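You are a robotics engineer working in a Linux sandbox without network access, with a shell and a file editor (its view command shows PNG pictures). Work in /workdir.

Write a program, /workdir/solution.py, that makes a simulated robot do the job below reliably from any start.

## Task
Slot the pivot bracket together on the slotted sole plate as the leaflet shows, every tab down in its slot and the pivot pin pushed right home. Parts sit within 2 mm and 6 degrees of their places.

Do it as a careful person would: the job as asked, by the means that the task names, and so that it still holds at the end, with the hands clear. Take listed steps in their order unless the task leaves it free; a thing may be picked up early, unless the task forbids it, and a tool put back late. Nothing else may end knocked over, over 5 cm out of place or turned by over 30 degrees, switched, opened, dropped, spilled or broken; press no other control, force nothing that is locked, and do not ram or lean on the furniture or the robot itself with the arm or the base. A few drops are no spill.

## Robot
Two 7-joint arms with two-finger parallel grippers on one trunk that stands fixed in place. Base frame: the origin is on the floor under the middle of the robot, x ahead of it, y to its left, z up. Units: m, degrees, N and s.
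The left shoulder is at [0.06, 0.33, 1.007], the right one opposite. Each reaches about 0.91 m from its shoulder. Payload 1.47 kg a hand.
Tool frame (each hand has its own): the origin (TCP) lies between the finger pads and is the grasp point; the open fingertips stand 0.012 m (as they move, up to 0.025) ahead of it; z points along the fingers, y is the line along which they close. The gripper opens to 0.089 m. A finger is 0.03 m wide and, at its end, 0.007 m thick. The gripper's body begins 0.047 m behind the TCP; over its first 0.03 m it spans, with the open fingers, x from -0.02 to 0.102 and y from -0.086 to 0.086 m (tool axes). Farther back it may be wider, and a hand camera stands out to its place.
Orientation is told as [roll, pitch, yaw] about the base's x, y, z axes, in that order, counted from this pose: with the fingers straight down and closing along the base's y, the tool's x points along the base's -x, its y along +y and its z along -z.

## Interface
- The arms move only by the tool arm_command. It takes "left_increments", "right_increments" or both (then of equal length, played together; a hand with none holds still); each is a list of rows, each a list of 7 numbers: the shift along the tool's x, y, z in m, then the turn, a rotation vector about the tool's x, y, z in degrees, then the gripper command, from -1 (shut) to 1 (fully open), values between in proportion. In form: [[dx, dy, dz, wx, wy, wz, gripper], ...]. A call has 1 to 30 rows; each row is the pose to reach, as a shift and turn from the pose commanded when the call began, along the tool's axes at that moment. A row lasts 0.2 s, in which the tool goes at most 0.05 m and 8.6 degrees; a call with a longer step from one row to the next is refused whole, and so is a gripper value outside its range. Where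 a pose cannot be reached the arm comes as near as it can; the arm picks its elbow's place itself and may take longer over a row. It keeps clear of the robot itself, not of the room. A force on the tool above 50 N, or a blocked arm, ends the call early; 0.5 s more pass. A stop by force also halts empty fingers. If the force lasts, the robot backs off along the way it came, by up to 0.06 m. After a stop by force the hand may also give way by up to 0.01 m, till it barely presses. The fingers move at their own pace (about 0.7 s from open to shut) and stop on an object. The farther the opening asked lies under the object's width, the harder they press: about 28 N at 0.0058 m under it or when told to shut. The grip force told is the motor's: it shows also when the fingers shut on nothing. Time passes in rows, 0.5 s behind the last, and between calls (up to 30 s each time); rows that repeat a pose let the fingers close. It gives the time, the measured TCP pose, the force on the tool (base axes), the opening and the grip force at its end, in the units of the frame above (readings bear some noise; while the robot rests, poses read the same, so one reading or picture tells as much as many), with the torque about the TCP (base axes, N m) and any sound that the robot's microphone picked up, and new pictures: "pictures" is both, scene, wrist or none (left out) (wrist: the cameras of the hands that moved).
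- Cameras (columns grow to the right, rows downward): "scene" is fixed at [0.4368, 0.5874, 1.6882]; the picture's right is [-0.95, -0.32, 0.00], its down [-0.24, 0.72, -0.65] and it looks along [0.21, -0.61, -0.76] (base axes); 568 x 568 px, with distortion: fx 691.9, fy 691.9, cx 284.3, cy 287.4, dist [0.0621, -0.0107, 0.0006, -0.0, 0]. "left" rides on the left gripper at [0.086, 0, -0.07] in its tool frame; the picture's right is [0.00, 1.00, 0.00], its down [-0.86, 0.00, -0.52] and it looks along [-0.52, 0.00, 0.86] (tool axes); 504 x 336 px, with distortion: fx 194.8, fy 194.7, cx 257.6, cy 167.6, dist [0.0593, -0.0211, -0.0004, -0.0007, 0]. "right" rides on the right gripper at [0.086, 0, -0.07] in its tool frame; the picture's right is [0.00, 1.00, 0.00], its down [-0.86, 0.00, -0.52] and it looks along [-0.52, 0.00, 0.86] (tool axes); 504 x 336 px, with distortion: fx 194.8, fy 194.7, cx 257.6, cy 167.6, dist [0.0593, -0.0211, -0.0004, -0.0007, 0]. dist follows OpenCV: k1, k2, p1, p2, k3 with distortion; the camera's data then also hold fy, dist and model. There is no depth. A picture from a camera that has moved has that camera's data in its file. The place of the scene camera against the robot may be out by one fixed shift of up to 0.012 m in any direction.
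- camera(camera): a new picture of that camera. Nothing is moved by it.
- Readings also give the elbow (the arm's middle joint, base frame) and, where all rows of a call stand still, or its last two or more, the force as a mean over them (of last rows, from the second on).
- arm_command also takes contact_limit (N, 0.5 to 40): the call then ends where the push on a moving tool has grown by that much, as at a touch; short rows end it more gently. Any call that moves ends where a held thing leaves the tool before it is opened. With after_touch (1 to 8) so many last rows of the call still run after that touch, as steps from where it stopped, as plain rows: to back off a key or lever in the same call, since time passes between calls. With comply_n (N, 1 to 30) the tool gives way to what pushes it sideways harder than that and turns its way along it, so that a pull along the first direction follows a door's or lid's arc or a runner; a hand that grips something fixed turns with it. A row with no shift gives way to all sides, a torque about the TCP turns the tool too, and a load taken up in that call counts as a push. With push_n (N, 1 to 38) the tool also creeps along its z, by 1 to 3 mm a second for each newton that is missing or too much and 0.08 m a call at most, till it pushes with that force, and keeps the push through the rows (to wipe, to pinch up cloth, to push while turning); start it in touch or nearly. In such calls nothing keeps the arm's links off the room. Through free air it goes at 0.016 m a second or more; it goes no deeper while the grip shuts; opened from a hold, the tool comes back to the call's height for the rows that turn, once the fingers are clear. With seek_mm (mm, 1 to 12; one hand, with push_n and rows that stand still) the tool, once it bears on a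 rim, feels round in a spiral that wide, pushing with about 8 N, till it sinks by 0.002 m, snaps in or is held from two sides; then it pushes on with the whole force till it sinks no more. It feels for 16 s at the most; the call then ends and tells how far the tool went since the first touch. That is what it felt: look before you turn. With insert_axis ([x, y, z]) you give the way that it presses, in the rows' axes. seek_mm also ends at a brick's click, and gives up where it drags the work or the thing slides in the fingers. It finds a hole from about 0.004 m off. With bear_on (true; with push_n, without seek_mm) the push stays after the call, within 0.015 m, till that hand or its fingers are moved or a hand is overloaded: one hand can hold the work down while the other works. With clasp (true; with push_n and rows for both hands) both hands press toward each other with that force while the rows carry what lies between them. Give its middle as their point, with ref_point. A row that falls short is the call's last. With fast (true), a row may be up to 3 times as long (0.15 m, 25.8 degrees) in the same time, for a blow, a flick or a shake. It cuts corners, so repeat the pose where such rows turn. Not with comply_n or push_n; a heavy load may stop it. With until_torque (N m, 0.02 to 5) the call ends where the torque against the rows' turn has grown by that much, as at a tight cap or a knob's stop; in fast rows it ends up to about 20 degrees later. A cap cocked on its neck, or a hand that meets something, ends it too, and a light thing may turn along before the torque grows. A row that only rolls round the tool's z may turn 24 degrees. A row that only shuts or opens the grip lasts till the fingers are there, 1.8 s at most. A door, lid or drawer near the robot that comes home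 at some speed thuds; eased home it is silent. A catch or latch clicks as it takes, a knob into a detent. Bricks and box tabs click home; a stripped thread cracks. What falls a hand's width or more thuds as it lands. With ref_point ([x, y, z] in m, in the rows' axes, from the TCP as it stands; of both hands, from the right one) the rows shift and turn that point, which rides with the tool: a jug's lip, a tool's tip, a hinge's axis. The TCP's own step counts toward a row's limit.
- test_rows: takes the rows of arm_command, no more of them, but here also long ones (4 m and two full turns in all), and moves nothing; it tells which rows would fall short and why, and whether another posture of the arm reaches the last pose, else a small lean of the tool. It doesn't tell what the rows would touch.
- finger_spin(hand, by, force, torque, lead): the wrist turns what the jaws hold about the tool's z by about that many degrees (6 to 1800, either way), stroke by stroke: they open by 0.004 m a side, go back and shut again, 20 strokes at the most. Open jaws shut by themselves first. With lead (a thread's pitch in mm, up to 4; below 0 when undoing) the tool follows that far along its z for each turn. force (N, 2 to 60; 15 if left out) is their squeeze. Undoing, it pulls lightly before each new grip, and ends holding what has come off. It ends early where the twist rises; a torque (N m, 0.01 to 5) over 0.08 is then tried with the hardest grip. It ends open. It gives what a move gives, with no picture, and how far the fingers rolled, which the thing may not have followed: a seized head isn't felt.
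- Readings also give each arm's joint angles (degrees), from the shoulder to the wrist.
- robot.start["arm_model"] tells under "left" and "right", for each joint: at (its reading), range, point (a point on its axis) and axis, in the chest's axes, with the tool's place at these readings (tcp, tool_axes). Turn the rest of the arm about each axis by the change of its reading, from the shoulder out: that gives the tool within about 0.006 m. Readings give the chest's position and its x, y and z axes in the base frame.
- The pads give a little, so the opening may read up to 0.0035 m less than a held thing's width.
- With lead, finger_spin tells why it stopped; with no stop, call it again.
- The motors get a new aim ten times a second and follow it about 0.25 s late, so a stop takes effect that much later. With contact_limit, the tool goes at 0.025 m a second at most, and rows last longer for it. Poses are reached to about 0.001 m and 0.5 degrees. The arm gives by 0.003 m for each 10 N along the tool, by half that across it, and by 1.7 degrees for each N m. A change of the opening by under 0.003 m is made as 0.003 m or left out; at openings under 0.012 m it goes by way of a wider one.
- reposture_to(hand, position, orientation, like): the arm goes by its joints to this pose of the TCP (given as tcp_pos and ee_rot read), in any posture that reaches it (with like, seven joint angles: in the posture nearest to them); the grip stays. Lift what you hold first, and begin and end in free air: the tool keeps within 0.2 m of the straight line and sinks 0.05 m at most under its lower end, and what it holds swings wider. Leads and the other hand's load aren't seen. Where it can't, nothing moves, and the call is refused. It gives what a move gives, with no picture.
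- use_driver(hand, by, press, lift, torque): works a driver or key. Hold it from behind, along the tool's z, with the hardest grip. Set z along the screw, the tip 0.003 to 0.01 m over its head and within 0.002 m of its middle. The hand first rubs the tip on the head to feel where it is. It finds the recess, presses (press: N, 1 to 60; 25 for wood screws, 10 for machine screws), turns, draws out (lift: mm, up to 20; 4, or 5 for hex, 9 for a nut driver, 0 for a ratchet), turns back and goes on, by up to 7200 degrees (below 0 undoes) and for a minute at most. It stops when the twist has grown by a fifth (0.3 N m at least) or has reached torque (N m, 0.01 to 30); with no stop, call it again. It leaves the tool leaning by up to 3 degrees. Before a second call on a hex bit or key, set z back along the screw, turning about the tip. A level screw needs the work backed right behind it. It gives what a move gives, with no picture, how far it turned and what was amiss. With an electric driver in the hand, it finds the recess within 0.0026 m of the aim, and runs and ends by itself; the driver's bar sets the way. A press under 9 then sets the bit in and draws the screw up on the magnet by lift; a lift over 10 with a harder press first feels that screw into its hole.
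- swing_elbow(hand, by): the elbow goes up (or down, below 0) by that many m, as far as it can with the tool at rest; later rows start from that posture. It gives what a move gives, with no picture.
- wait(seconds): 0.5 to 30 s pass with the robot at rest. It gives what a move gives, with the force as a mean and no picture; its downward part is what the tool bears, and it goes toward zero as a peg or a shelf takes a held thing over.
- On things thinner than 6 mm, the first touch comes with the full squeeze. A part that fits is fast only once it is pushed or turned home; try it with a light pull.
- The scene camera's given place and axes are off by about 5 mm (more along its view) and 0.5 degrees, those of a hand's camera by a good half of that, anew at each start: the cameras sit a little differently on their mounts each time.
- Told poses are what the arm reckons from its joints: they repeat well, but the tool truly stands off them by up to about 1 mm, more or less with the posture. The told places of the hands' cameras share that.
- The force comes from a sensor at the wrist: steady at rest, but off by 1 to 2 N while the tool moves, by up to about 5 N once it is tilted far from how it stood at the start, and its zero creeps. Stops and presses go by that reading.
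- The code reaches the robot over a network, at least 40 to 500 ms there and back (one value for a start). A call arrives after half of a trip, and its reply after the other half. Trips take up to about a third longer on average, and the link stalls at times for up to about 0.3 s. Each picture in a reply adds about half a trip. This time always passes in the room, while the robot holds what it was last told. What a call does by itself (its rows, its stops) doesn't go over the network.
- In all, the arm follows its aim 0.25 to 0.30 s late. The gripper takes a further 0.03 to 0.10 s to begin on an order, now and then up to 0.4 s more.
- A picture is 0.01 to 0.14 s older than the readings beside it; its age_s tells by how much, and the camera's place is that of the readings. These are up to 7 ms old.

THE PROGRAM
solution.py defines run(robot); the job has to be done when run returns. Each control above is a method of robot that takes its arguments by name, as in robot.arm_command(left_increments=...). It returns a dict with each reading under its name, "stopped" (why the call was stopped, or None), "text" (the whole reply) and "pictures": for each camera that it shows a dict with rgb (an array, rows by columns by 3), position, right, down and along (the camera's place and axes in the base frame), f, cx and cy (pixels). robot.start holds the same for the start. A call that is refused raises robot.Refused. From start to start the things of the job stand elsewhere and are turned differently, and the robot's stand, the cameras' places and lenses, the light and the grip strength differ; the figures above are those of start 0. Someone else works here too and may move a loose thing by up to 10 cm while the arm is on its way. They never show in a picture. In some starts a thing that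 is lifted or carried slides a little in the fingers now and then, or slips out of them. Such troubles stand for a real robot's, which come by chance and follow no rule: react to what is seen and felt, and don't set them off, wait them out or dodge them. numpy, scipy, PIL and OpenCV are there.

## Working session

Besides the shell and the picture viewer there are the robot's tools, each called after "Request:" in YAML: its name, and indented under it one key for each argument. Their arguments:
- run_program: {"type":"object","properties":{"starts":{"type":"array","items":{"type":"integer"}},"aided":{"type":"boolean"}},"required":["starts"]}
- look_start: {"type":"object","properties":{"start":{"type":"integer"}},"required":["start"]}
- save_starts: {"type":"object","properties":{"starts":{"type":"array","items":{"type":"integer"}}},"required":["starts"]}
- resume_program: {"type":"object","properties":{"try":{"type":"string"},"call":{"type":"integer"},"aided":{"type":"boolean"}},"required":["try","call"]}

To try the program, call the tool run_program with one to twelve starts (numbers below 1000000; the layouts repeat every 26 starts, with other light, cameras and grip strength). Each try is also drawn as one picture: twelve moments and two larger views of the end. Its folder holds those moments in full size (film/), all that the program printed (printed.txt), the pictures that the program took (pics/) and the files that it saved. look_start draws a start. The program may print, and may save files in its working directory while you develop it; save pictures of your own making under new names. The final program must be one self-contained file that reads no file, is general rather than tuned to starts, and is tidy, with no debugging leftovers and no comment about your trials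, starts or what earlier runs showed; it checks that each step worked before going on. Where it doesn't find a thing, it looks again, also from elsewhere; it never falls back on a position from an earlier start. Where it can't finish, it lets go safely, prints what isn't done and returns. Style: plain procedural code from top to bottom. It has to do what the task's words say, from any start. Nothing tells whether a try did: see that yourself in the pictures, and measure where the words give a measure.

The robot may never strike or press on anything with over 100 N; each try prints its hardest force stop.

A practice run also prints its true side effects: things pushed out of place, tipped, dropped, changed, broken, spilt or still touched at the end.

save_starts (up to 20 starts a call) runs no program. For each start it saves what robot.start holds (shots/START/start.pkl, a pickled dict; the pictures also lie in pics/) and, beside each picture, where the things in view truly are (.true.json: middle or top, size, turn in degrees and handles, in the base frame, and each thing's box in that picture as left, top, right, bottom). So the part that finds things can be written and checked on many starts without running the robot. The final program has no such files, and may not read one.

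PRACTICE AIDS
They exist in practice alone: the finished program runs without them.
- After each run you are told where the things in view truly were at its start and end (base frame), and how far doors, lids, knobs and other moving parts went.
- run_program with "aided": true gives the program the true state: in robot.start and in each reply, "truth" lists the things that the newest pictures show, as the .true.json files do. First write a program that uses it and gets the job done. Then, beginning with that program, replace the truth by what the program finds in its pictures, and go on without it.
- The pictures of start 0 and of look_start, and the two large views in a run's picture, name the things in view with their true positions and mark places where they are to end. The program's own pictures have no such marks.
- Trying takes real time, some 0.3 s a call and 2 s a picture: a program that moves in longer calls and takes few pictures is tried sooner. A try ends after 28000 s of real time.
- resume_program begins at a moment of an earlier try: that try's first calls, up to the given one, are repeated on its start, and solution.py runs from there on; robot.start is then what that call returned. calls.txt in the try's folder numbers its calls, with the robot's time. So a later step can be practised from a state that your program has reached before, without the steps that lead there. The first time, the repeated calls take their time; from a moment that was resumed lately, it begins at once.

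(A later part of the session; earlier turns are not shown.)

```bash
cd /workdir && ls && cat build.sh && cat src/a_geom.py src/b_shapes.py
```

```text
build.sh
dev.py
pics
runs
shots
solution.py
src
start0
t1.py
t2.py
t3.py
t4.py
v
xlib.py
cd /workdir; cat src/[a-y]_*.py > solution.py; [ "$1" = final ] || cat src/z_debug.py >> solution.py; python3 -m pyflakes solution.py 2>/dev/null; python3 -c "import solution"
"""Slots the pivot bracket together on its sole plate.

Order of the leaflet: sole plate, four bosses, two long ribs, two cross ribs,
deck, two cheeks, pivot pin. The parts are found by fitting their outlines to
the pictures of the hand cameras, and are felt into their slots.
Lengths are in m unless a name or comment says mm; poses are 4 x 4 matrices.
"""
import itertools

import cv2
import numpy as np
from scipy.optimize import least_squares
from scipy.spatial import ConvexHull
from scipy.spatial.transform import Rotation

MM = 0.001
DEG = np.pi / 180
X, Y, Z = np.eye(3)


# ---------------------------------------------------------------- poses

def unit(v):
    v = np.asarray(v, float)
    return v / np.maximum(np.linalg.norm(v, axis=-1, keepdims=True), 1e-12)


def frame(axes, origin=(0, 0, 0)):
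    pose = np.eye(4)
    pose[:3, :3], pose[:3, 3] = axes, origin
    return pose


def shift(*offset):
    return frame(np.eye(3), np.ravel(offset))


def turn(axis, degrees):
    return frame(cv2.Rodrigues(unit(axis) * degrees * DEG)[0])


def twist(six):
    """The pose for a shift (first three) and a rotation vector (last three)."""
    return frame(cv2.Rodrigues(np.array(six[3:], float))[0], six[:3])


def untwist(pose):
    return np.r_[pose[:3, 3], Rotation.from_matrix(pose[:3, :3]).as_rotvec()]


def inverse(pose):
    return frame(pose[:3, :3].T, -pose[:3, :3].T @ pose[:3, 3])


def carry(pose, points):
    return np.asarray(points, float) @ pose[:3, :3].T + pose[:3, 3]


def apart(a, b):
    """Distance (m) and angle (degrees) between two poses."""
    six = untwist(inverse(a) @ b)
    return np.linalg.norm(six[:3]), np.linalg.norm(six[3:]) / DEG


def heading(pose):
    return np.arctan2(pose[1, 0], pose[0, 0]) / DEG


def flat_pose(x, y, z, yaw):
    return shift(x, y, z) @ turn(Z, yaw)


def between(a, b, share):
    six = untwist(inverse(a) @ b)
    return a @ twist(six * share)


def raised(pose, height):
    return shift(0, 0, height) @ pose


# ---------------------------------------------------------------- shapes of the kit
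# A solid is an outline (mm) drawn out along a third axis; a shape is a list of solids.

LYING = np.eye(3)
STANDING = np.array([X, Z, -Y]).T
END_ON = np.array([Y, Z, X]).T
CELL = 0.25


def arc(x, y, radius, start=0, end=360):
    steps = max(3, int(abs(end - start) / 15))
    angles = np.linspace(start, end, steps + 1)[:steps + (end - start != 360)] * DEG
    return list(zip(x + radius * np.cos(angles), y + radius * np.sin(angles)))


def oblong(x, y, length, width, corner=0):
    a, b = length / 2 - corner, width / 2 - corner
    corners = [(x + a, y + b), (x - a, y + b), (x - a, y - b), (x + a, y - b)]
    if not corner:
        return corners
    return [p for k, c in enumerate(corners) for p in arc(*c, corner, 90 * k, 90 * k + 90)]


def mirrored(half):
    return half + [(-u, v) for u, v in half[::-1]]


def solid(loops, low, high, axes=LYING, round_=None, faces=(0, 1)):
    """Samples a solid's edges and draws its section, for fitting, sight lines and clearances."""
    loops = [np.array(loop, float) for loop in loops]
    points, tangents = [], []
    for loop in loops:
        steps = np.roll(loop, -1, 0) - loop
        ways = unit(steps)
        for start, step, way, before in zip(loop, steps, ways, np.roll(ways, 1, 0)):
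            length = np.linalg.norm(step)
            sharp = way @ before < 0.8
            if sharp and high - low > 3:
                for share in (0.3, 0.5, 0.7):
                    points.append([*start, low + share * (high - low)])
                    tangents.append(Z)
            if sharp and length < 3:
                continue
            count = max(1, round(length / (2.5 if length < 40 else 4)))
            for share, face in itertools.product((np.arange(count) + 0.5) / count, faces):
                points.append([*(start + share * step), (low, high)[face]])
                tangents.append([*way, 0])
    corner = loops[0].min(0) - 1
    size = np.ceil((loops[0].max(0) + 1 - corner) / CELL).astype(int)
    section = np.zeros(size[::-1], np.uint8)
    for k, loop in enumerate(loops):
        cv2.fillPoly(section, [np.round((loop - corner) / CELL * 16).astype(np.int32)], int(k == 0), shift=4)
    return dict(place=frame(axes), corner=corner, section=cv2.erode(section, np.ones((3, 3), np.uint8)) > 0,
                distance=cv2.distanceTransform(1 - section, cv2.DIST_L2, 5) * CELL,
                low=np.r_[loops[0].min(0), low], high=np.r_[loops[0].max(0), high], round=round_,
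                points=np.array(points) @ axes.T * MM, tangents=np.array(tangents) @ axes.T)


def cylinder(radius, low, high, axes=LYING, bore=0, faces=(0, 1)):
    loops = [arc(0, 0, radius)] + ([arc(0, 0, bore)] if bore else [])
    return solid(loops, low, high, axes, radius, faces)


def block(x, y, z):
    """A box from its three ranges (mm)."""
    return solid([oblong(np.mean(x), np.mean(y), x[1] - x[0], y[1] - y[0])], *z, faces=(1,))


def moved(shape, pose):
    return [dict(body, place=pose @ body["place"], points=carry(pose, body["points"]),
                 tangents=body["tangents"] @ pose[:3, :3].T) for body in shape]


def at_mm(x, y, z, yaw=0):
    return flat_pose(x * MM, y * MM, z * MM, yaw)


FOUR = [(1, 1), (-1, 1), (-1, -1), (1, -1)]
CHEEK_SLOTS = [oblong(20 * s, 0, 5.5, 30.5) for s in (1, -1)]
SHAPES = {
    "sole": [solid([oblong(0, 0, 220, 140, 6)] + CHEEK_SLOTS
                   + [arc(92 * a, 52 * b, 7.8) for a, b in FOUR]
                   + [oblong(36 * a, 22 * b, 20.5, 5.5) for a, b in FOUR]
                   + [oblong(60 * a, 44 * b, 5.5, 16.5) for a, b in FOUR], -6, 0, faces=(1,))],
    "boss": [cylinder(12, 0, 15, bore=4.5), cylinder(7.5, -5, 0, faces=(0,))],
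    "long rib": [solid([mirrored([(26, 0), (26, -3.5), (27.5, -5), (44.5, -5), (46, -3.5), (46, 0), (80, 0),
                                  (80, 40), (64.3, 40), (62.8, 38.5), (62.8, 19.7), (57.2, 19.7),
                                  (57.2, 38.5), (55.7, 40), (48, 40), (48, 43.5), (46.5, 45), (33.5, 45),
                                  (32, 43.5), (32, 40)])], -2.5, 2.5, STANDING)],
    "cross rib": [solid([mirrored([(17.7, 0), (19.2, 1.5), (19.2, 20.3), (24.8, 20.3), (24.8, 1.5), (26.3, 0),
                                   (36, 0), (36, -3.5), (37.5, -5), (50.5, -5), (52, -3.5), (52, 0), (58, 0),
                                   (58, 10), (32, 40)])], -2.5, 2.5, STANDING)],
    "deck": [solid([oblong(0, 0, 150, 60, 4)] + CHEEK_SLOTS
                   + [oblong(40 * a, 22 * b, 16.5, 5.5) for a, b in FOUR], 0, 6)],
    "cheek": [solid([[(-26, 0), (-15, 0), (-15, -48.5), (-13.5, -50), (13.5, -50), (15, -48.5), (15, 0), (26, 0)]
                     + arc(0, 30, 26, 0, 180), arc(0, 30, 8.4)], -2.5, 2.5, STANDING)],
    "pin": [cylinder(8, -65, 0, END_ON, faces=(0,)), cylinder(12, 0, 23.5, END_ON)],
    "rib rack": [block((-65, 65), y, (0, 20)) for y in ((-95, -78), (-72, -28), (-22, 22), (28, 72), (78, 95))],
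    "cheek rack": [block((-75, 75), y, (0, 28)) for y in ((-22, -3), (3, 22))],
    "pin cradle": [block(x, y, (-24, 2)) for x in ((-62, -54), (-12, -4)) for y in ((-13, -9), (9, 13))],
}
PIN_PLAN = [solid([[(-66, -8), (0, -8), (0, -12), (24, -12), (24, 12), (0, 12), (0, 8), (-66, 8)]], -1, 0, faces=(1,))]

# Height of each thing's origin over the bench as it is laid out, and the parts that the racks hold.
STANDS = {"sole": 0.006, "boss": 0.005, "deck": 0.022, "pin": 0.024, "rib rack": 0, "cheek rack": 0}
RACKED = {"rib rack": [("cross rib", at_mm(0, -75, 11)), ("cross rib", at_mm(0, -25, 11)),
                       ("long rib", at_mm(0, 25, 11)), ("long rib", at_mm(0, 75, 11))],
          "cheek rack": [("cheek", at_mm(-43, 0, 56)), ("cheek", at_mm(43, 0, 56))]}

# Where the parts go, in the frame of the sole plate's top face, in the leaflet's order.
SEATS = {"boss": [at_mm(92 * a, 52 * b, 0) for a, b in FOUR],
         "long rib": [at_mm(0, 22, 0), at_mm(0, -22, 0)],
         "cross rib": [at_mm(60, 0, 0, 90), at_mm(-60, 0, 0, 90)],
         "deck": [at_mm(0, 0, 40)],
         "cheek": [at_mm(20, 0, 46, 90), at_mm(-20, 0, 46, 90)],
         "pin": [at_mm(22.5, 0, 76), at_mm(-22.5, 0, 76, 180)]}
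NEEDED = {"boss": 4, "long rib": 2, "cross rib": 2, "deck": 1, "cheek": 2, "pin": 1}
THICKNESS = {"boss": 0.024, "long rib": 0.005, "cross rib": 0.005, "deck": 0.06, "cheek": 0.005, "pin": 0.024}
```

```bash
cd /workdir && cat src/c_see.py src/d_move.py
```

```text
# ---------------------------------------------------------------- cameras and edge fitting

def project(view, points):
    """Pixels of base-frame points, and whether they lie well inside the picture."""
    local = carry(inverse(view["pose"]), points)
    depth = np.maximum(local[..., 2], 1e-3)
    x, y = np.clip(local[..., 0] / depth, -2, 2), np.clip(local[..., 1] / depth, -2, 2)
    k1, k2, p1, p2, k3 = view["dist"]
    r2 = np.minimum(x * x + y * y, 3)
    gain = 1 + r2 * (k1 + r2 * (k2 + r2 * k3))
    u = view["f"][0] * (x * gain + 2 * p1 * x * y + p2 * (r2 + 2 * x * x)) + view["c"][0]
    v = view["f"][1] * (y * gain + p1 * (r2 + 2 * y * y) + 2 * p2 * x * y) + view["c"][1]
    rows, cols = view["rgb"].shape[:2]
    inside = (depth > 0.02) & (u > 3) & (u < cols - 4) & (v > 3) & (v < rows - 4)
    return np.stack([u, v], -1), inside


def make_view(picture):
    """A picture with its camera's data; the pose's axes are right, down and along."""
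    u, _, vt = np.linalg.svd(np.array([picture["right"], picture["down"], picture["along"]], float).T)
    rgb = np.asarray(picture["rgb"], np.float32)
    return dict(pose=frame(u @ vt, picture["position"]), rgb=rgb, tone=16 * np.sqrt(rgb + 12),
                f=(picture["f"], picture.get("fy", picture["f"])), c=(picture["cx"], picture["cy"]),
                dist=picture.get("dist", np.zeros(5)), free=np.ones(rgb.shape[:2], bool), hand=None)


def sample(image, pixels):
    grid = pixels.astype(np.float32).reshape(len(pixels), -1, 2)
    values = cv2.remap(image, grid[..., 0], grid[..., 1], cv2.INTER_CUBIC, borderMode=cv2.BORDER_REPLICATE)
    return values.reshape(pixels.shape[:-1] + image.shape[2:])


def hidden(eye, points, things):
    """Which points one of the things, each a (shape, pose), hides from the eye."""
    blocked = np.zeros(len(points), bool)
    for shape, pose in things:
        for body in shape:
            local = inverse(pose @ body["place"])
            start = carry(local, eye) / MM
            way = carry(local, points) / MM - start
            way[np.abs(way) < 1e-9] = 1e-9
            a, b = (body["low"] + 0.2 - start) / way, (body["high"] - 0.2 - start) / way
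            enter = np.maximum(np.minimum(a, b).max(1), 0)
            leave = np.minimum(np.maximum(a, b).min(1), 1)
            hit = np.flatnonzero((leave > enter) & ~blocked)
            along = enter[hit, None] + (leave - enter)[hit, None] * np.linspace(0, 1, 20)
            cells = np.round((start[:2] + along[..., None] * way[hit, None, :2] - body["corner"]) / CELL).astype(int)
            blocked[hit] = body["section"][cells[..., 1], cells[..., 0]].any(1)
    return blocked


def visible_edges(view, shape, pose, others=()):
    """Points on the edges that this view should show, and their directions (part's frame)."""
    eye = view["pose"][:3, 3]
    points, tangents = [b["points"] for b in shape], [b["tangents"] for b in shape]
    for body in shape:
        if body["round"]:
            local = carry(inverse(pose @ body["place"]), eye) / MM
            spread = np.arccos(min(1, body["round"] / np.hypot(*local[:2])))
            levels = np.arange(body["low"][2] + 1.5, body["high"][2] - 1, 2)
            for angle in np.arctan2(local[1], local[0]) + np.array([spread, -spread]):
                rim = body["round"] * np.array([np.cos(angle), np.sin(angle)])
                points.append(carry(body["place"], np.array([[*rim, level] for level in levels]) * MM))
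                tangents.append(np.tile(body["place"][:3, 2], (len(levels), 1)))
    points, tangents = np.vstack(points), np.vstack(tangents)
    world = carry(pose, points)
    pixels, keep = project(view, world)
    at = np.round(pixels[keep]).astype(int)
    keep[keep] = view["free"][at[:, 1], at[:, 0]]
    keep[keep] = ~hidden(eye, world[keep], [(shape, pose), *others])
    return points[keep], tangents[keep]


def edge_normals(view, world, ways):
    pixels = project(view, world)[0]
    along = unit(project(view, world + ways * 1e-4)[0] - pixels)
    return pixels, along, along[:, ::-1] * [1, -1]


def find_edges(view, pose, points, tangents, reach):
    """Looks up to `reach` pixels across each edge: the pixel found, the edge's normal, a weight."""
    pixels, along, across = edge_normals(view, carry(pose, points), tangents @ pose[:3, :3].T)
    steps = np.arange(-np.ceil(reach) - 1, np.ceil(reach) + 1.1, 0.5)
    grid = (pixels[:, None, None] + steps[:, None, None] * across[:, None, None]
            + np.array([-1, 0, 1])[:, None] * along[:, None, None])
    profile = sample(view["tone"], grid).mean(2)
    slope = np.linalg.norm(profile[:, 2:] - profile[:, :-2], axis=2)
    left, mid, right = slope[:, :-2], slope[:, 1:-1], slope[:, 2:]
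    merit = ((mid >= left) & (mid > right)) * mid ** 0.7 * np.exp(-(steps[2:-2] / reach) ** 2)
    best, row = merit.argmax(1), np.arange(len(points))
    left, mid, right = left[row, best], mid[row, best], right[row, best]
    offset = steps[2:-2][best] + np.clip(0.25 * (right - left) / np.maximum(2 * mid - left - right, 1e-6), -0.25, 0.25)
    weight = (merit[row, best] > 0) * np.clip((mid - 3) / 9, 0, 1)
    return pixels + offset[:, None] * across, across, weight


def fit(shape, pose, views, slack, reaches=(6, 4, 2.5, 1.5, 1.2), others=(), prior=None):
    """Moves a shape onto its edges in the views.

    slack: how far it may stray from the prior along (mm) and about (degrees) its own axes.
    Gives the pose, the share of its visible edges that were found there (match), their
    number (count) and the information matrix.
    """
    prior = pose if prior is None else prior
    stiffness = 1 / (np.maximum(slack, 1e-4) * [MM, MM, MM, DEG, DEG, DEG]) ** 2
    for reach in reaches:
        seen = []
        for view in views:
            points, tangents = visible_edges(view, shape, pose, others)
            if len(points):
                seen.append((view, points, *find_edges(view, pose, points, tangents, reach)))
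        if not seen:
            return dict(pose=pose, match=0, count=0, information=np.diag(stiffness))
        for _ in range(4):
            normal, pull = np.diag(stiffness), -stiffness * untwist(inverse(prior) @ pose)
            agree = []
            for view, points, found, across, weight in seen:
                world = carry(pose, points)
                pixels = project(view, world)[0]
                miss = ((found - pixels) * across).sum(1)
                gain = np.stack([((project(view, world + 1e-5 * axis)[0] - pixels) * across).sum(1) / 1e-5
                                 for axis in pose[:3, :3].T], 1)
                rows = np.hstack([gain, np.cross(points, gain)])
                trust = weight / (1 + (miss / (0.35 * reach)) ** 2) ** 2 / (0.4 * reach) ** 2
                normal += rows.T @ (rows * trust[:, None])
                pull += rows.T @ (miss * trust)
                agree.append(weight * np.exp(-miss ** 2))
            pose = pose @ twist(np.linalg.solve(normal, pull))
    agree = np.concatenate(agree)
    return dict(pose=pose, match=agree.mean(), count=len(agree), information=normal)


def edge_field(views, xs, ys, height):
    """Edge directions on a level plane as doubled-angle vectors, averaged over the views."""
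    grid = np.stack([*np.meshgrid(xs, ys), np.full((len(ys), len(xs)), height)], -1)
    total, seen = np.zeros((len(ys), len(xs), 2), np.float32), np.zeros((len(ys), len(xs)), np.float32)
    for view in views:
        pixels, inside = project(view, grid)
        pixels = pixels.astype(np.float32)
        inside &= cv2.remap(view["free"].astype(np.uint8), pixels, None, cv2.INTER_NEAREST) > 0
        flat = cv2.remap(view["tone"], cv2.resize(pixels, None, fx=2, fy=2), None, cv2.INTER_LINEAR)
        flat = cv2.GaussianBlur(flat, (0, 0), 0.7)
        gx, gy = cv2.Sobel(flat, cv2.CV_32F, 1, 0) / 8, cv2.Sobel(flat, cv2.CV_32F, 0, 1) / 8
        field = np.dstack([(gx * gx - gy * gy).sum(2), 2 * (gx * gy).sum(2)])
        field /= (gx * gx + gy * gy).sum(2)[..., None] + 25
        total += cv2.resize(field, inside.shape[::-1], interpolation=cv2.INTER_AREA) * inside[..., None]
        seen += inside
    return total / np.maximum(seen, 1)[..., None]


def search(shape, views, height, region, yaws, count=4):
    """The likeliest level poses of a shape, by its edges as seen from above, best first."""
    cell = 0.002
    points, tangents = np.vstack([b["points"] for b in shape]), np.vstack([b["tangents"] for b in shape])
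    keep = (np.abs(tangents[:, 2]) < 0.01) & ~hidden(np.array([0, 0, 50.0]), points, [(shape, np.eye(4))])
    points, tangents = points[keep], tangents[keep]
    half = int(np.hypot(points[:, 0], points[:, 1]).max() / cell) + 2
    xs, ys = (np.arange(low - half * cell, high + half * cell, cell) for low, high in region)
    levels = np.round(points[:, 2] / MM)
    fields = {level: edge_field(views, xs, ys, height + level * MM)
              for level in set(levels) if (levels == level).mean() > 0.1}
    best = np.full((len(ys) - 2 * half, len(xs) - 2 * half), -np.inf)
    best_yaw = np.zeros_like(best)
    for yaw in yaws:
        cells = np.round(carry(turn(Z, yaw), points)[:, :2] / cell).astype(int) + half
        doubled = 2 * (np.arctan2(tangents[:, 1], tangents[:, 0]) + (yaw + 90) * DEG)
        score = 0
        for level, field in fields.items():
            stencil, on = np.zeros((2 * half + 1, 2 * half + 1, 2), np.float32), levels == level
            stencil[cells[on, 1], cells[on, 0]] = np.c_[np.cos(doubled[on]), np.sin(doubled[on])]
            score = score + cv2.matchTemplate(field, stencil, cv2.TM_CCORR) / np.square(stencil).sum()
        best_yaw[score > best] = yaw
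        best = np.maximum(best, score)
    poses = []
    for _ in range(count):
        row, col = np.unravel_index(best.argmax(), best.shape)
        poses.append(flat_pose(xs[col + half], ys[row + half], height, best_yaw[row, col]))
        best[max(0, row - 4):row + 5, max(0, col - 4):col + 5] = -np.inf
    return poses


def brass(view):
    """Pixels that are far yellower than the bench."""
    rgb = cv2.GaussianBlur(view["rgb"], (0, 0), 0.7)
    ratio = (rgb[..., 2] + 8) / (rgb[..., 1] + 8)
    bright = rgb[..., 0] > 60
    return (ratio < 0.5 * np.median(ratio[bright & view["free"]])) & bright & (rgb[..., 1] > 0.45 * rgb[..., 0]) & view["free"]


def on_level(view, pixels, height):
    """Where the sight lines of these pixels meet a level plane."""
    (fx, fy), (cx, cy) = view["f"], view["c"]
    lens = np.array([[fx, 0, cx], [0, fy, cy], [0, 0, 1]])
    flat = cv2.undistortPoints(np.reshape(pixels, (-1, 1, 2)).astype(float), lens, np.array(view["dist"], float))
    ways = np.c_[flat[:, 0], np.ones(len(flat))] @ view["pose"][:3, :3].T
    eye = view["pose"][:3, 3]
    return eye + ways * ((height - eye[2]) / np.minimum(ways[:, 2], -1e-3))[:, None]


def finger_tip(width):
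    """How far the fingertips stand ahead of the TCP at this opening."""
    return np.interp(width, [0, 0.012, 0.03, 0.05, 0.07, 0.089], [0.0246, 0.0253, 0.0251, 0.0229, 0.0187, 0.0123])


def gripper_lumps(width):
    """The hand as convex lumps, each given by its corners in the tool frame."""
    gap, tip = width / 2 / MM, finger_tip(width) / MM
    elbow_y, elbow_z = np.interp(gap, [0, 6, 18, 45], [54, 60, 70, 88]), np.interp(gap, [0, 18, 45], [-39, -50, -72])
    lumps = []
    for side in (1, -1):
        for half, outline in ((15, [(gap, tip), (gap + 7, tip), (gap + 7, tip - 42), (gap, tip - 42)]),
                              (9, [(gap, tip - 8), (gap + 14, tip - 8), (gap + 14, tip - 42), (gap, tip - 42)]),
                              (15, [(gap + 1, tip - 40), (gap + 16, tip - 42), (elbow_y, elbow_z + 4),
                                    (elbow_y - 4, elbow_z - 14), (50, -85), (min(gap + 1, 18), -50)])):
            lumps.append([(x, side * y, z) for x in (half, -half) for y, z in outline])
    lumps.append([(a * x, b * y, z) for a, b in FOUR for x, y, z in ((22, 50, -47), (36, 50, -160))])
    lumps.append(list(itertools.product((-59, -30), (-25, 25), (-126, -85))))
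    lumps.append([(x, y, z) for y in (-14, 14) for x, z in ((78, -77), (101, -66), (114, -89), (91, -103))])
    lumps.append([(x, y, z) for y in (-5, 5) for x, z in ((34, -133), (34, -122), (85, -91), (90, -100))])
    lumps.append([(44 * np.cos(a), 44 * np.sin(a), z) for a in np.arange(8) * np.pi / 4 for z in (-160, -290)])
    return [np.array(lump, float) * MM for lump in lumps]


def mask_own_hand(view, tool, width):
    """Marks the pixels that the fingers and the palm cover in their own camera."""
    covered = np.zeros(view["free"].shape, np.uint8)
    for lump in gripper_lumps(width)[:7]:
        hull = cv2.convexHull(np.round(project(view, carry(tool, lump))[0]).astype(np.int32))
        cv2.fillConvexPoly(covered, hull, 1)
    view["free"] = cv2.dilate(covered, np.ones((7, 7), np.uint8)) == 0


# ---------------------------------------------------------------- the robot

HANDS = ("left", "right")
DOWN = frame(np.diag([1.0, -1, -1]))
FULL_OPENING = 0.089
LONGEST_REACH = 0.642
MOUNT = frame(np.array([Y, -unit([0.8556, 0, 0.5176]), unit([-0.5176, 0, 0.8556])]).T, (0.086, 0, -0.07))
state = {}


def begin(robot):
    state.clear()
    state.update(robot=robot, reading=robot.start, things=[], held={}, arm={}, bench=0.74, side_fence=-0.45,
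                 mount={hand: MOUNT for hand in HANDS}, opening={hand: FULL_OPENING for hand in HANDS})
    for hand in HANDS:
        model = robot.start["arm_model"][hand]
        joints = np.array(model["point"]) + robot.start["chest position"]
        to_tcp = np.array(model["tcp"]) - model["point"][4]
        length = to_tcp @ unit(model["axis"][6])
        state["arm"][hand] = dict(shoulder=joints[0], tool_length=abs(length),
                                  wrist_offset=np.sqrt(to_tcp @ to_tcp - length ** 2))


def tool_pose(hand):
    told = Rotation.from_euler("xyz", state["reading"][hand + "_ee_rot"], degrees=True).as_matrix()
    return frame(told @ np.diag([-1.0, 1, -1]), state["reading"][hand + "_tcp_pos"])


def finger_gap(hand):
    return state["reading"][hand + "_gripper_width"]


def stretch(hand, pose):
    """Distance from the shoulder to the wrist that this tool pose needs."""
    arm = state["arm"][hand]
    way = pose[:3, 3] - arm["tool_length"] * pose[:3, 2] - arm["shoulder"]
    along = way @ pose[:3, 2]
    return np.hypot(along, np.sqrt(way @ way - along ** 2) - arm["wrist_offset"])


def bearing(hand, point):
    way = np.asarray(point) - state["arm"][hand]["shoulder"]
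    return np.arctan2(way[1], way[0]) / DEG


def lean_and_spin(hand, pose):
    """The tool's lean from straight down (rotation vector) and its roll from camera-outward (degrees)."""
    axis = np.cross(-Z, pose[:3, 2])
    lean = unit(axis) * np.arccos(np.clip(-pose[2, 2], -1, 1))
    yaw = heading(twist(np.r_[0, 0, 0, -lean]) @ pose)
    return lean, (yaw - bearing(hand, pose[:3, 3]) + 180) % 360 - 180


def tool_at(hand, point, spin=0, lean=(0, 0, 0)):
    return twist(np.r_[point, lean]) @ turn(Z, bearing(hand, point) + spin) @ DOWN


def outward(hand, point, out, aside=0):
    """The lean that points the fingers away from the shoulder and to its left, by so many degrees."""
    return carry(turn(Z, bearing(hand, point)), [aside * DEG, -out * DEG, 0])


def within_reach(hand, pose):
    """The pose, leant outward about the TCP as far as the arm needs to get there."""
    for out in range(50):
        leant = twist(np.r_[pose[:3, 3], outward(hand, pose[:3, 3], out)]) @ frame(pose[:3, :3])
        if stretch(hand, leant) <= LONGEST_REACH:
            break
    return leant


def send(paths, **options):
    """One call: takes each hand through its poses. Returns why it stopped early, or None."""
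    for hand, poses in paths.items():
        origin = inverse(tool_pose(hand))
        grip = float(np.clip(2 * state["opening"][hand] / FULL_OPENING - 1, -1, 1))
        options[hand + "_increments"] = [[*(untwist(origin @ pose) / [1, 1, 1, DEG, DEG, DEG]).tolist(), grip]
                                         for pose in poses]
    state["reading"] = state["robot"].arm_command(**options)
    return state["reading"]["stopped"]


def follow(hand, corners, step=0.035, **options):
    """Goes through the poses in straight lines. Returns why it stopped early, or None."""
    poses, last = [], tool_pose(hand)
    for corner in corners:
        distance, angle = apart(last, corner)
        count = int(max(distance / step, angle / 7)) + 1
        poses += [between(last, corner, (k + 1) / count) for k in range(count)]
        last = corner
    for first in range(0, len(poses), 30):
        distance, angle = apart(tool_pose(hand), poses[first])
        stopped = "fell behind" if distance > 0.049 or angle > 8.5 else send({hand: poses[first:first + 30]}, **options)
        if stopped:
            return stopped
    return None


def set_fingers(openings):
    state["opening"].update(openings)
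    return send({hand: [tool_pose(hand)] * 2 for hand in openings})


def rest():
    state["reading"] = state["robot"].wait(seconds=0.5)


def look(hand):
    """A picture of the hand's camera, placed by the tool's pose and the camera's mount."""
    view = make_view(state["robot"].camera(camera=hand)["pictures"][hand])
    tool = tool_pose(hand)
    view.update(hand=hand, tool=tool, pose=tool @ state["mount"][hand])
    mask_own_hand(view, tool, finger_gap(hand))
    return view


# ---------------------------------------------------------------- keeping clear

def hand_points(width):
    """Points all over the hand's surface, in the tool frame."""
    key = "hand %d" % round(width / MM)
    if key not in state:
        points = []
        for lump in gripper_lumps(width):
            for a, b, c in lump[ConvexHull(lump).simplices]:
                count = int(max(np.linalg.norm([b - a, c - a, c - b], axis=1)) / 0.004) + 1
                u, v = np.array([(i, j) for i in range(count + 1) for j in range(count + 1 - i)]).T / count
                points.append(a + u[:, None] * (b - a) + v[:, None] * (c - a))
        points = np.vstack(points)
        spacing = np.where(points[:, 2:] > -0.02, 0.003, np.where(points[:, 2:] > -0.13, 0.006, 0.02))
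        state[key] = points[np.unique(np.c_[np.round(points / spacing), spacing], axis=0, return_index=True)[1]]
    return state[key]


def others_than(*left_out):
    """(shape, pose) of the things that stand on the bench."""
    left_out += tuple(part for part, _ in state["held"].values())
    return [(SHAPES[thing["name"]], thing["pose"]) for thing in state["things"]
            if not any(thing is other for other in left_out)]


def clearance(points, things, far=0.03):
    """The least distance from the points to the things and the bench, up to `far`."""
    least = min(far, points[:, 2].min() - state["bench"])
    points = points[points[:, 2] < state["bench"] + 0.12 + far]
    for shape, pose in things:
        near = points[np.abs(points[:, :2] - pose[:2, 3]).max(1) < 0.135 + far]
        for body in shape if len(near) else ():
            local = carry(inverse(pose @ body["place"]), near) / MM
            boxed = np.clip(local, body["low"], body["high"])
            cells = np.round((boxed[:, :2] - body["corner"]) / CELL).astype(int)
            distance = np.hypot(np.linalg.norm(local - boxed, axis=1), body["distance"][cells[:, 1], cells[:, 0]])
            least = min(least, distance.min() * MM)
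    return least


def fence_room(points, farthest):
    """Room to the wall beside the kit and to the leaflet, which leans back behind the farthest thing."""
    foot = max(0.82, farthest + 0.025)
    ahead = foot + 0.55 * (points[:, 2] - state["bench"]) - points[:, 0]
    return min(ahead.min(), points[:, 1].min() - state["side_fence"])


def moving_points(hand):
    points = hand_points(max(finger_gap(hand), state["opening"][hand]))
    if hand in state["held"]:
        part, in_hand = state["held"][hand]
        points = np.vstack([points] + [carry(in_hand, body["points"]) for body in SHAPES[part["name"]]])
    return points


def swing(hand, start, goal, height):
    """Poses from above the start to above the goal, no lower than the height, never past the wrist's stop."""
    (lean_a, spin_a), (lean_b, spin_b) = lean_and_spin(hand, start), lean_and_spin(hand, goal)
    a, b = (np.r_[pose[:2, 3], max(pose[2, 3], height)] for pose in (start, goal))
    degrees = np.hypot(abs(spin_b - spin_a) + abs(bearing(hand, a) - bearing(hand, b)), np.linalg.norm(lean_b - lean_a) / DEG)
    count = int(max(np.linalg.norm(b - a) / 0.03, degrees / 6.5)) + 1
    return [within_reach(hand, tool_at(hand, a + (b - a) * share, spin_a + (spin_b - spin_a) * share,
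                                       lean_a + (lean_b - lean_a) * share)) for share in np.linspace(0, 1, count + 1)]


def travel(hand, goal):
    """Up, across at the lowest height that clears everything, and down to the goal."""
    start, things, points = tool_pose(hand), others_than(), moving_points(hand)
    for height in min(start[2, 3], goal[2, 3]) + np.arange(0, 0.25, 0.015):
        across = swing(hand, start, goal, height)
        if all(clearance(carry(pose, points), things) > 0.014 for pose in across):
            break
    stopped = follow(hand, across + [goal])
    if not stopped and apart(tool_pose(hand), goal)[0] > 0.002:
        stopped = follow(hand, [goal])
    return stopped or ("fell short" if apart(tool_pose(hand), goal)[0] > 0.004 else None)


def home_pose(hand):
    return tool_at(hand, (0.44, 0.36 if hand == "left" else -0.3, state["bench"] + 0.25))


def unwind(hand):
    """Brings the arm into its plain posture: elbow up, camera outward."""
    pose = home_pose(hand)
    angles = Rotation.from_matrix(pose[:3, :3] @ np.diag([-1.0, 1, -1])).as_euler("xyz", degrees=True)
    state["reading"] = state["robot"].reposture_to(hand=hand, position=pose[:3, 3].tolist(), orientation=angles.tolist(),
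                                                   like=[0, -15, 0, 125, 0, 70, 0])


def park(hand):
    if apart(tool_pose(hand), home_pose(hand))[0] > 0.02:
        travel(hand, home_pose(hand))


def make_way(hand):
    """Parks the other hand."""
    park(HANDS[hand == "left"])
```

```bash
cd /workdir && cat src/e_find.py src/y_main.py src/z_debug.py dev.py
```

```text
# ---------------------------------------------------------------- finding the kit

BENCH_AREA = ((0.5, 0.92), (-0.58, 0.42))
LEVEL = (4, 4, 1, 0, 0, 3)
ANY_WAY = (6, 6, 6, 1.5, 1.5, 3)


def things_named(name):
    return [thing for thing in state["things"] if thing["name"] == name]


def add_thing(name, pose):
    state["things"].append(dict(name=name, pose=pose, seat=None))
    return state["things"][-1]


def put_sole(pose):
    """Notes where the sole plate is, and with it the parts that are seated on it."""
    for thing in state["things"]:
        if thing["name"] == "sole":
            thing["pose"] = pose
        elif thing["seat"] is not None:
            thing["pose"] = pose @ thing["seat"]


def sole_pose():
    return things_named("sole")[0]["pose"]


def gaze(hand, point, distance, spin=0, out=0, aside=0):
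    """A tool pose from which the camera sees the point clear of the fingers."""
    sight = MOUNT[:3, 3] + distance * unit([-0.33, 0, 0.94])
    for more in range(0, 50, 2):
        pose = tool_at(hand, point, spin, outward(hand, point, out + more, aside)) @ shift(-sight)
        if stretch(hand, pose) < LONGEST_REACH - 0.01:
            break
    return pose


def overview(hand, spots, distance=0.27, spin=0, out=15):
    """Pictures of these spots on the bench, taken from well above the kit."""
    make_way(hand)
    views = []
    for x, y in spots:
        pose = gaze(hand, (x, y, state["bench"]), distance, spin, out)
        travel(hand, raised(pose, max(0, state["bench"] + 0.16 - pose[2, 3])))
        views.append(look(hand))
    return views


def best_fit(shape, poses, views, slack=LEVEL, others=()):
    fits = [fit(shape, pose, views, slack, (4, 2.5, 1.5), others) for pose in poses]
    return max(fits, key=lambda found: found["match"] * min(1, found["count"] / 60))


def calibrate(views, sole):
    """Finds how the hand cameras sit on their mounts, and the sole plate's pose, from views of that plate."""
    sightings = []
    for view in views:
        found = fit(SHAPES["sole"], sole, [view], (8, 8, 8, 1, 1, 2), (9, 6, 4, 2.5, 1.5, 1.2))
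        if found["match"] > 0.5 and found["count"] > 200:
            spread = 3 * np.linalg.inv(found["information"]) + np.diag([0.35 * MM] * 3 + [0.06 * DEG] * 3) ** 2
            sightings.append((view, inverse(view["pose"]) @ found["pose"], np.linalg.cholesky(np.linalg.inv(spread)).T))
    if any(sum(view["hand"] == hand for view, _, _ in sightings) < 4 for hand in HANDS):
        return None

    def unpack(x):
        mounts = {"left": MOUNT @ twist(x[:6]), "right": MOUNT @ twist(x[6:12])}
        return mounts, flat_pose(*(sole[:3, 3] + x[12:15]), heading(sole) + x[15] / DEG)

    def misfit(x):
        mounts, plate = unpack(x)
        rows = [weight @ untwist(inverse(plate) @ view["tool"] @ mounts[view["hand"]] @ seen)
                for view, seen, weight in sightings]
        return np.concatenate(rows + [x[:12] / np.tile([3 * MM] * 3 + [0.4 * DEG] * 3, 2)])

    state["mount"], plate = unpack(least_squares(misfit, np.zeros(16), loss="soft_l1", f_scale=2, x_scale=1e-3).x)
    for view in views:
        view["pose"] = view["tool"] @ state["mount"][view["hand"]]
    return plate


def find_level(name, views, region=BENCH_AREA):
    """Finds a rack with its parts, the deck, the pin or the sole plate; None if it is not to be seen."""
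    shape = SHAPES[name] + [body for part, place in RACKED.get(name, ()) for body in moved(SHAPES[part], place)]
    yaws = range(0, 360 if name in ("pin", "rib rack") else 180, 2)
    others = others_than(*things_named(name))
    poses = search(PIN_PLAN if name == "pin" else SHAPES[name], views, state["bench"] + STANDS[name], region,
                   range(0, 180, 2) if name == "rib rack" else yaws, 8 if name == "pin" else 4)
    if name in ("pin", "rib rack"):
        middle = shift(-0.022 if name == "pin" else 0, 0, 0)
        poses += [pose @ middle @ turn(Z, 180) @ inverse(middle) for pose in poses]
    poses = [pose for pose in poses if all(np.linalg.norm(pose[:2, 3] - other[:2, 3]) > 0.04 for _, other in others)]
    found = best_fit(shape, poses, views, others=others) if poses else None
    return found["pose"] if found and found["match"] > 0.4 else None


def brass_share(view, pose, others):
    """How much of a boss at this pose the view shows as brass; None where it shows too little of it."""
    if "brass" not in view:
        view["brass"] = cv2.dilate(brass(view).astype(np.uint8), np.ones((3, 3), np.uint8))
    points = carry(pose, [(x * MM, y * MM, z * MM) for x, y in arc(0, 0, 10) for z in (3, 8, 13)])
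    pixels, shown = project(view, points)
    at = np.clip(np.round(pixels).astype(int), 0, np.array(view["free"].shape[::-1]) - 1)
    shown &= view["free"][at[:, 1], at[:, 0]] & ~hidden(view["pose"][:3, 3], points, others)
    return view["brass"][at[shown, 1], at[shown, 0]].mean() if shown.mean() > 0.5 else None


def find_bosses(views, others):
    """Poses of the bosses that stand on the bench, surest first."""
    level = state["bench"] + STANDS["boss"]
    spots = []
    for view in views:
        blobs = cv2.morphologyEx(brass(view).astype(np.uint8), cv2.MORPH_CLOSE, np.ones((5, 5), np.uint8))
        _, _, stats, middles = cv2.connectedComponentsWithStats(blobs)
        for spot, area in zip(on_level(view, middles, level + 0.008)[1:], stats[1:, cv2.CC_STAT_AREA]):
            size = np.sqrt(area) * np.linalg.norm(spot - view["pose"][:3, 3]) / view["f"][0]
            if 0.008 < size < 0.06 and all(low - 0.02 < v < high for v, (low, high) in zip(spot, BENCH_AREA)):
                spots.append(spot)
    found = []
    for spot in spots:
        if any(np.linalg.norm(spot[:2] - pose[:2, 3]) < 0.012 and merit > 0.35 for merit, pose in found):
            continue
        starts = [flat_pose(spot[0] + dx, spot[1] + dy, level, 0) for dx, dy in ((0, 0), (4e-3, 0), (-4e-3, 0), (0, 4e-3), (0, -4e-3))]
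        near = sorted((view for view in views if brass_share(view, starts[0], others) is not None),
                      key=lambda view: np.linalg.norm(view["pose"][:3, 3] - spot))[:5]
        if near:
            best = best_fit(SHAPES["boss"], starts, near, (6, 6, 0.5, 0, 0, 0), others)
            shares = [brass_share(view, best["pose"], others) or 0 for view in near]
            found.append((best["match"] * min(1, 1.5 * np.median(shares)), best["pose"]))
    poses = []
    for merit, pose in sorted(found, key=lambda entry: -entry[0]):
        if merit > 0.25 and all(apart(pose, other)[0] > 0.02 for other in poses):
            poses.append(pose)
    return poses


def survey():
    """Looks the bench over, calibrates the hand cameras on the sole plate and notes where everything is."""
    for hand in HANDS:
        unwind(hand)
    views = overview("left", [(0.6, 0.3), (0.8, 0.28), (0.8, 0.08), (0.6, 0.05)])
    views += overview("right", [(0.6, -0.32), (0.8, -0.33), (0.8, -0.13), (0.62, -0.1)])
    sole = find_level("sole", views[6:]) 
    if sole is None:
        raise RuntimeError("the sole plate is not to be seen")
    for hand in HANDS[::-1]:
        make_way(hand)
        for spin, out, aside in ((-85, 10, -15), (-30, 35, 15), (30, 0, -20), (85, 10, 15)):
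            pose = gaze(hand, sole[:3, 3], 0.22, spin, out, aside)
            travel(hand, raised(pose, max(0, state["bench"] + 0.16 - pose[2, 3])))
            views.append(look(hand))
    sole = calibrate(views, sole)
    if sole is None:
        raise RuntimeError("the cameras could not be set up on the sole plate")
    state["bench"] = sole[2, 3] - STANDS["sole"]
    add_thing("sole", sole)
    for name in ("rib rack", "deck", "cheek rack", "pin"):
        pose = find_level(name, views)
        if pose is None:
            raise RuntimeError("the %s is not to be seen" % name)
        add_thing(name, pose)
        for part, place in RACKED.get(name, ()):
            add_thing(part, pose @ place)
    add_thing("pin cradle", pose)
    for pose in find_bosses(views, others_than())[:4]:
        add_thing("boss", pose)
    state["side_fence"] = min(thing["pose"][1, 3] - (0.19 if thing["name"] == "deck" else 0.07) for thing in state["things"])


def run(robot):
    begin(robot)
    try:
        survey()
    except RuntimeError as e:
        print(e)
    for h in HANDS: print(h, untwist(inverse(MOUNT) @ state["mount"][h]) / [MM, MM, MM, DEG, DEG, DEG])
    for t in state["things"]: print(t["name"], np.round(t["pose"][:3, 3], 4), round(heading(t["pose"]), 2))

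# ---- development only
import pickle as _pk, time as _tm
_LOG = []
_send0, _look0 = send, look
def send(paths, **o):
    r = _send0(paths, **o); R = state["reading"]
    for h, p in paths.items():
        e = (tool_pose(h)[:3, 3] - p[-1][:3, 3]) * 1e3
        print("   %6.1f %s n%d %s e%s a%.1f F%s T%s w%.1f q%s el%.2f s%.3f %s %s" % (R["t"], h[0], len(p), np.round(p[-1][:3, 3], 3), np.round(e, 1), apart(tool_pose(h), p[-1])[1], R[h + "_force"], R[h + "_torque"], R[h + "_gripper_width"] * 1e3,
              np.round(R[h + "_joint angles"]).astype(int).tolist(), R[h + "_elbow"][1], stretch(h, p[-1]), {k: v for k, v in o.items() if k in ("contact_limit", "push_n", "seek_mm", "comply_n")} or "", (r or "")[:150]))
    for k in R:
        if not k.startswith(("left_", "right_", "chest")) and k not in ("t", "text", "stopped", "pictures", "truth"): print("      >>", k, str(R[k])[:300])
    return r
def look(hand):
    v = _look0(hand)
    d = {k: v[k] for k in ("pose", "tool", "hand", "f", "c", "dist")}
    d.update(rgb=v["rgb"].astype(np.uint8), t=state["reading"]["t"], gap=finger_gap(hand), bench=state["bench"], things=[dict(t) for t in state["things"]],
             held={h: (p["name"], q) for h, (p, q) in state["held"].items()}, truth=None)
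    print("   look #%d %s" % (len(_LOG), hand)); _LOG.append(0)
    with open("views.pkl", "ab") as f: _pk.dump(d, f)
    return v
import numpy as np, cv2, json, pickle
def loadpic(png):
    d=json.load(open(png[:-4]+'.json'))
    for k in ('position','right','down','along','dist'): d[k]=np.array(d[k],float)
    d['rgb']=cv2.imread(png)[:,:,::-1].copy()
    return d
def KR(p):
    K=np.array([[p['f'],0,p['cx']],[0,p.get('fy',p['f']),p['cy']],[0,0,1]])
    R=np.array([p['right'],p['down'],p['along']],float)
    u,_,vt=np.linalg.svd(R)
    return K,u@vt
def proj(p,P):
    K,R=KR(p); P=np.asarray(P,float); sh=P.shape[:-1]
    Q=(P.reshape(-1,3)-p['position'])@R.T
    x,y=Q[:,0]/Q[:,2],Q[:,1]/Q[:,2]; k1,k2,p1,p2,k3=p['dist']; r2=x*x+y*y
    g=1+k1*r2+k2*r2*r2+k3*r2**3
    xd=x*g+2*p1*x*y+p2*(r2+2*x*x); yd=y*g+p1*(r2+2*y*y)+2*p2*x*y
    return np.stack([K[0,0]*xd+K[0,2],K[1,1]*yd+K[1,2]],-1).reshape(sh+(2,))
def rays(p,uv):
    K,R=KR(p)
    n=cv2.undistortPointsIter(np.asarray(uv,float).reshape(-1,1,2),K,p['dist'],None,None,(3,50,1e-10)).reshape(-1,2)
    d=np.c_[n,np.ones(len(n))]@R
    return d/np.linalg.norm(d,axis=1)[:,None]
def onz(p,uv,z):
    d=rays(p,uv); return p['position']+d*((z-p['position'][2])/d[:,2])[:,None]
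def rect(p,o,ex,ey,w,h,res):
    u,v=np.meshgrid((np.arange(int(w/res))+.5)*res-w/2,(np.arange(int(h/res))+.5)*res-h/2)
    P=np.asarray(o)+u[...,None]*np.asarray(ex)+v[...,None]*np.asarray(ey)
    m=proj(p,P).astype(np.float32)
    return cv2.remap(p['rgb'],m[...,0],m[...,1],cv2.INTER_CUBIC)
def save(n,im): cv2.imwrite(n,np.ascontiguousarray(im[:,:,::-1]) if im.ndim==3 else im)
def load(*names):
    import glob,types
    m=types.ModuleType('sol'); src=''.join(open(f).read() for f in sorted(glob.glob('/workdir/src/*.py')) if not names or f.split('/')[-1][0] in names)
    open('/tmp/_all.py','w').write(src); exec(compile(src,'/tmp/_all.py','exec'),m.__dict__); return m
def overlay(m,view,things,k=3,mask=False,others=()):
    im=view['rgb'].astype(np.uint8).copy()
    if mask: im[~view['free']]=im[~view['free']]//2+np.array([0,0,100],np.uint8)
    im=cv2.resize(im,None,fx=k,fy=k,interpolation=cv2.INTER_CUBIC)
    for i,(shape,pose) in enumerate(things):
        P,T=m.visible_edges(view,shape,pose,[t for j,t in enumerate(things) if j!=i]+list(others))
        if len(P):
            for u,v in m.project(view,m.carry(pose,P))[0]: cv2.circle(im,(int(((u+.5)*k-.5)*16),int(((v+.5)*k-.5)*16)),16,(0,255,0),-1,cv2.LINE_AA,4)
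    return im
np.set_printoptions(precision=2,suppress=True,linewidth=170)
def views_of(m,run):
    out=[]
    with open(f'/workdir/runs/{run}/views.pkl','rb') as f:
        while True:
            try: d=pickle.load(f)
            except EOFError: break
            d['rgb']=d['rgb'].astype(np.float32); d['tone']=16*np.sqrt(d['rgb']+12); d['free']=np.ones(d['rgb'].shape[:2],bool); m.mask_own_hand(d,d['tool'],d['gap']); out.append(d)
    return out
class Fake:
    def __init__(s,n): s.start=pickle.load(open(f'/workdir/shots/{n%26}/start.pkl','rb'))
def truth(n): return json.load(open(f'/workdir/shots/{n%26}/pics/000_scene.true.json'))['things']
```

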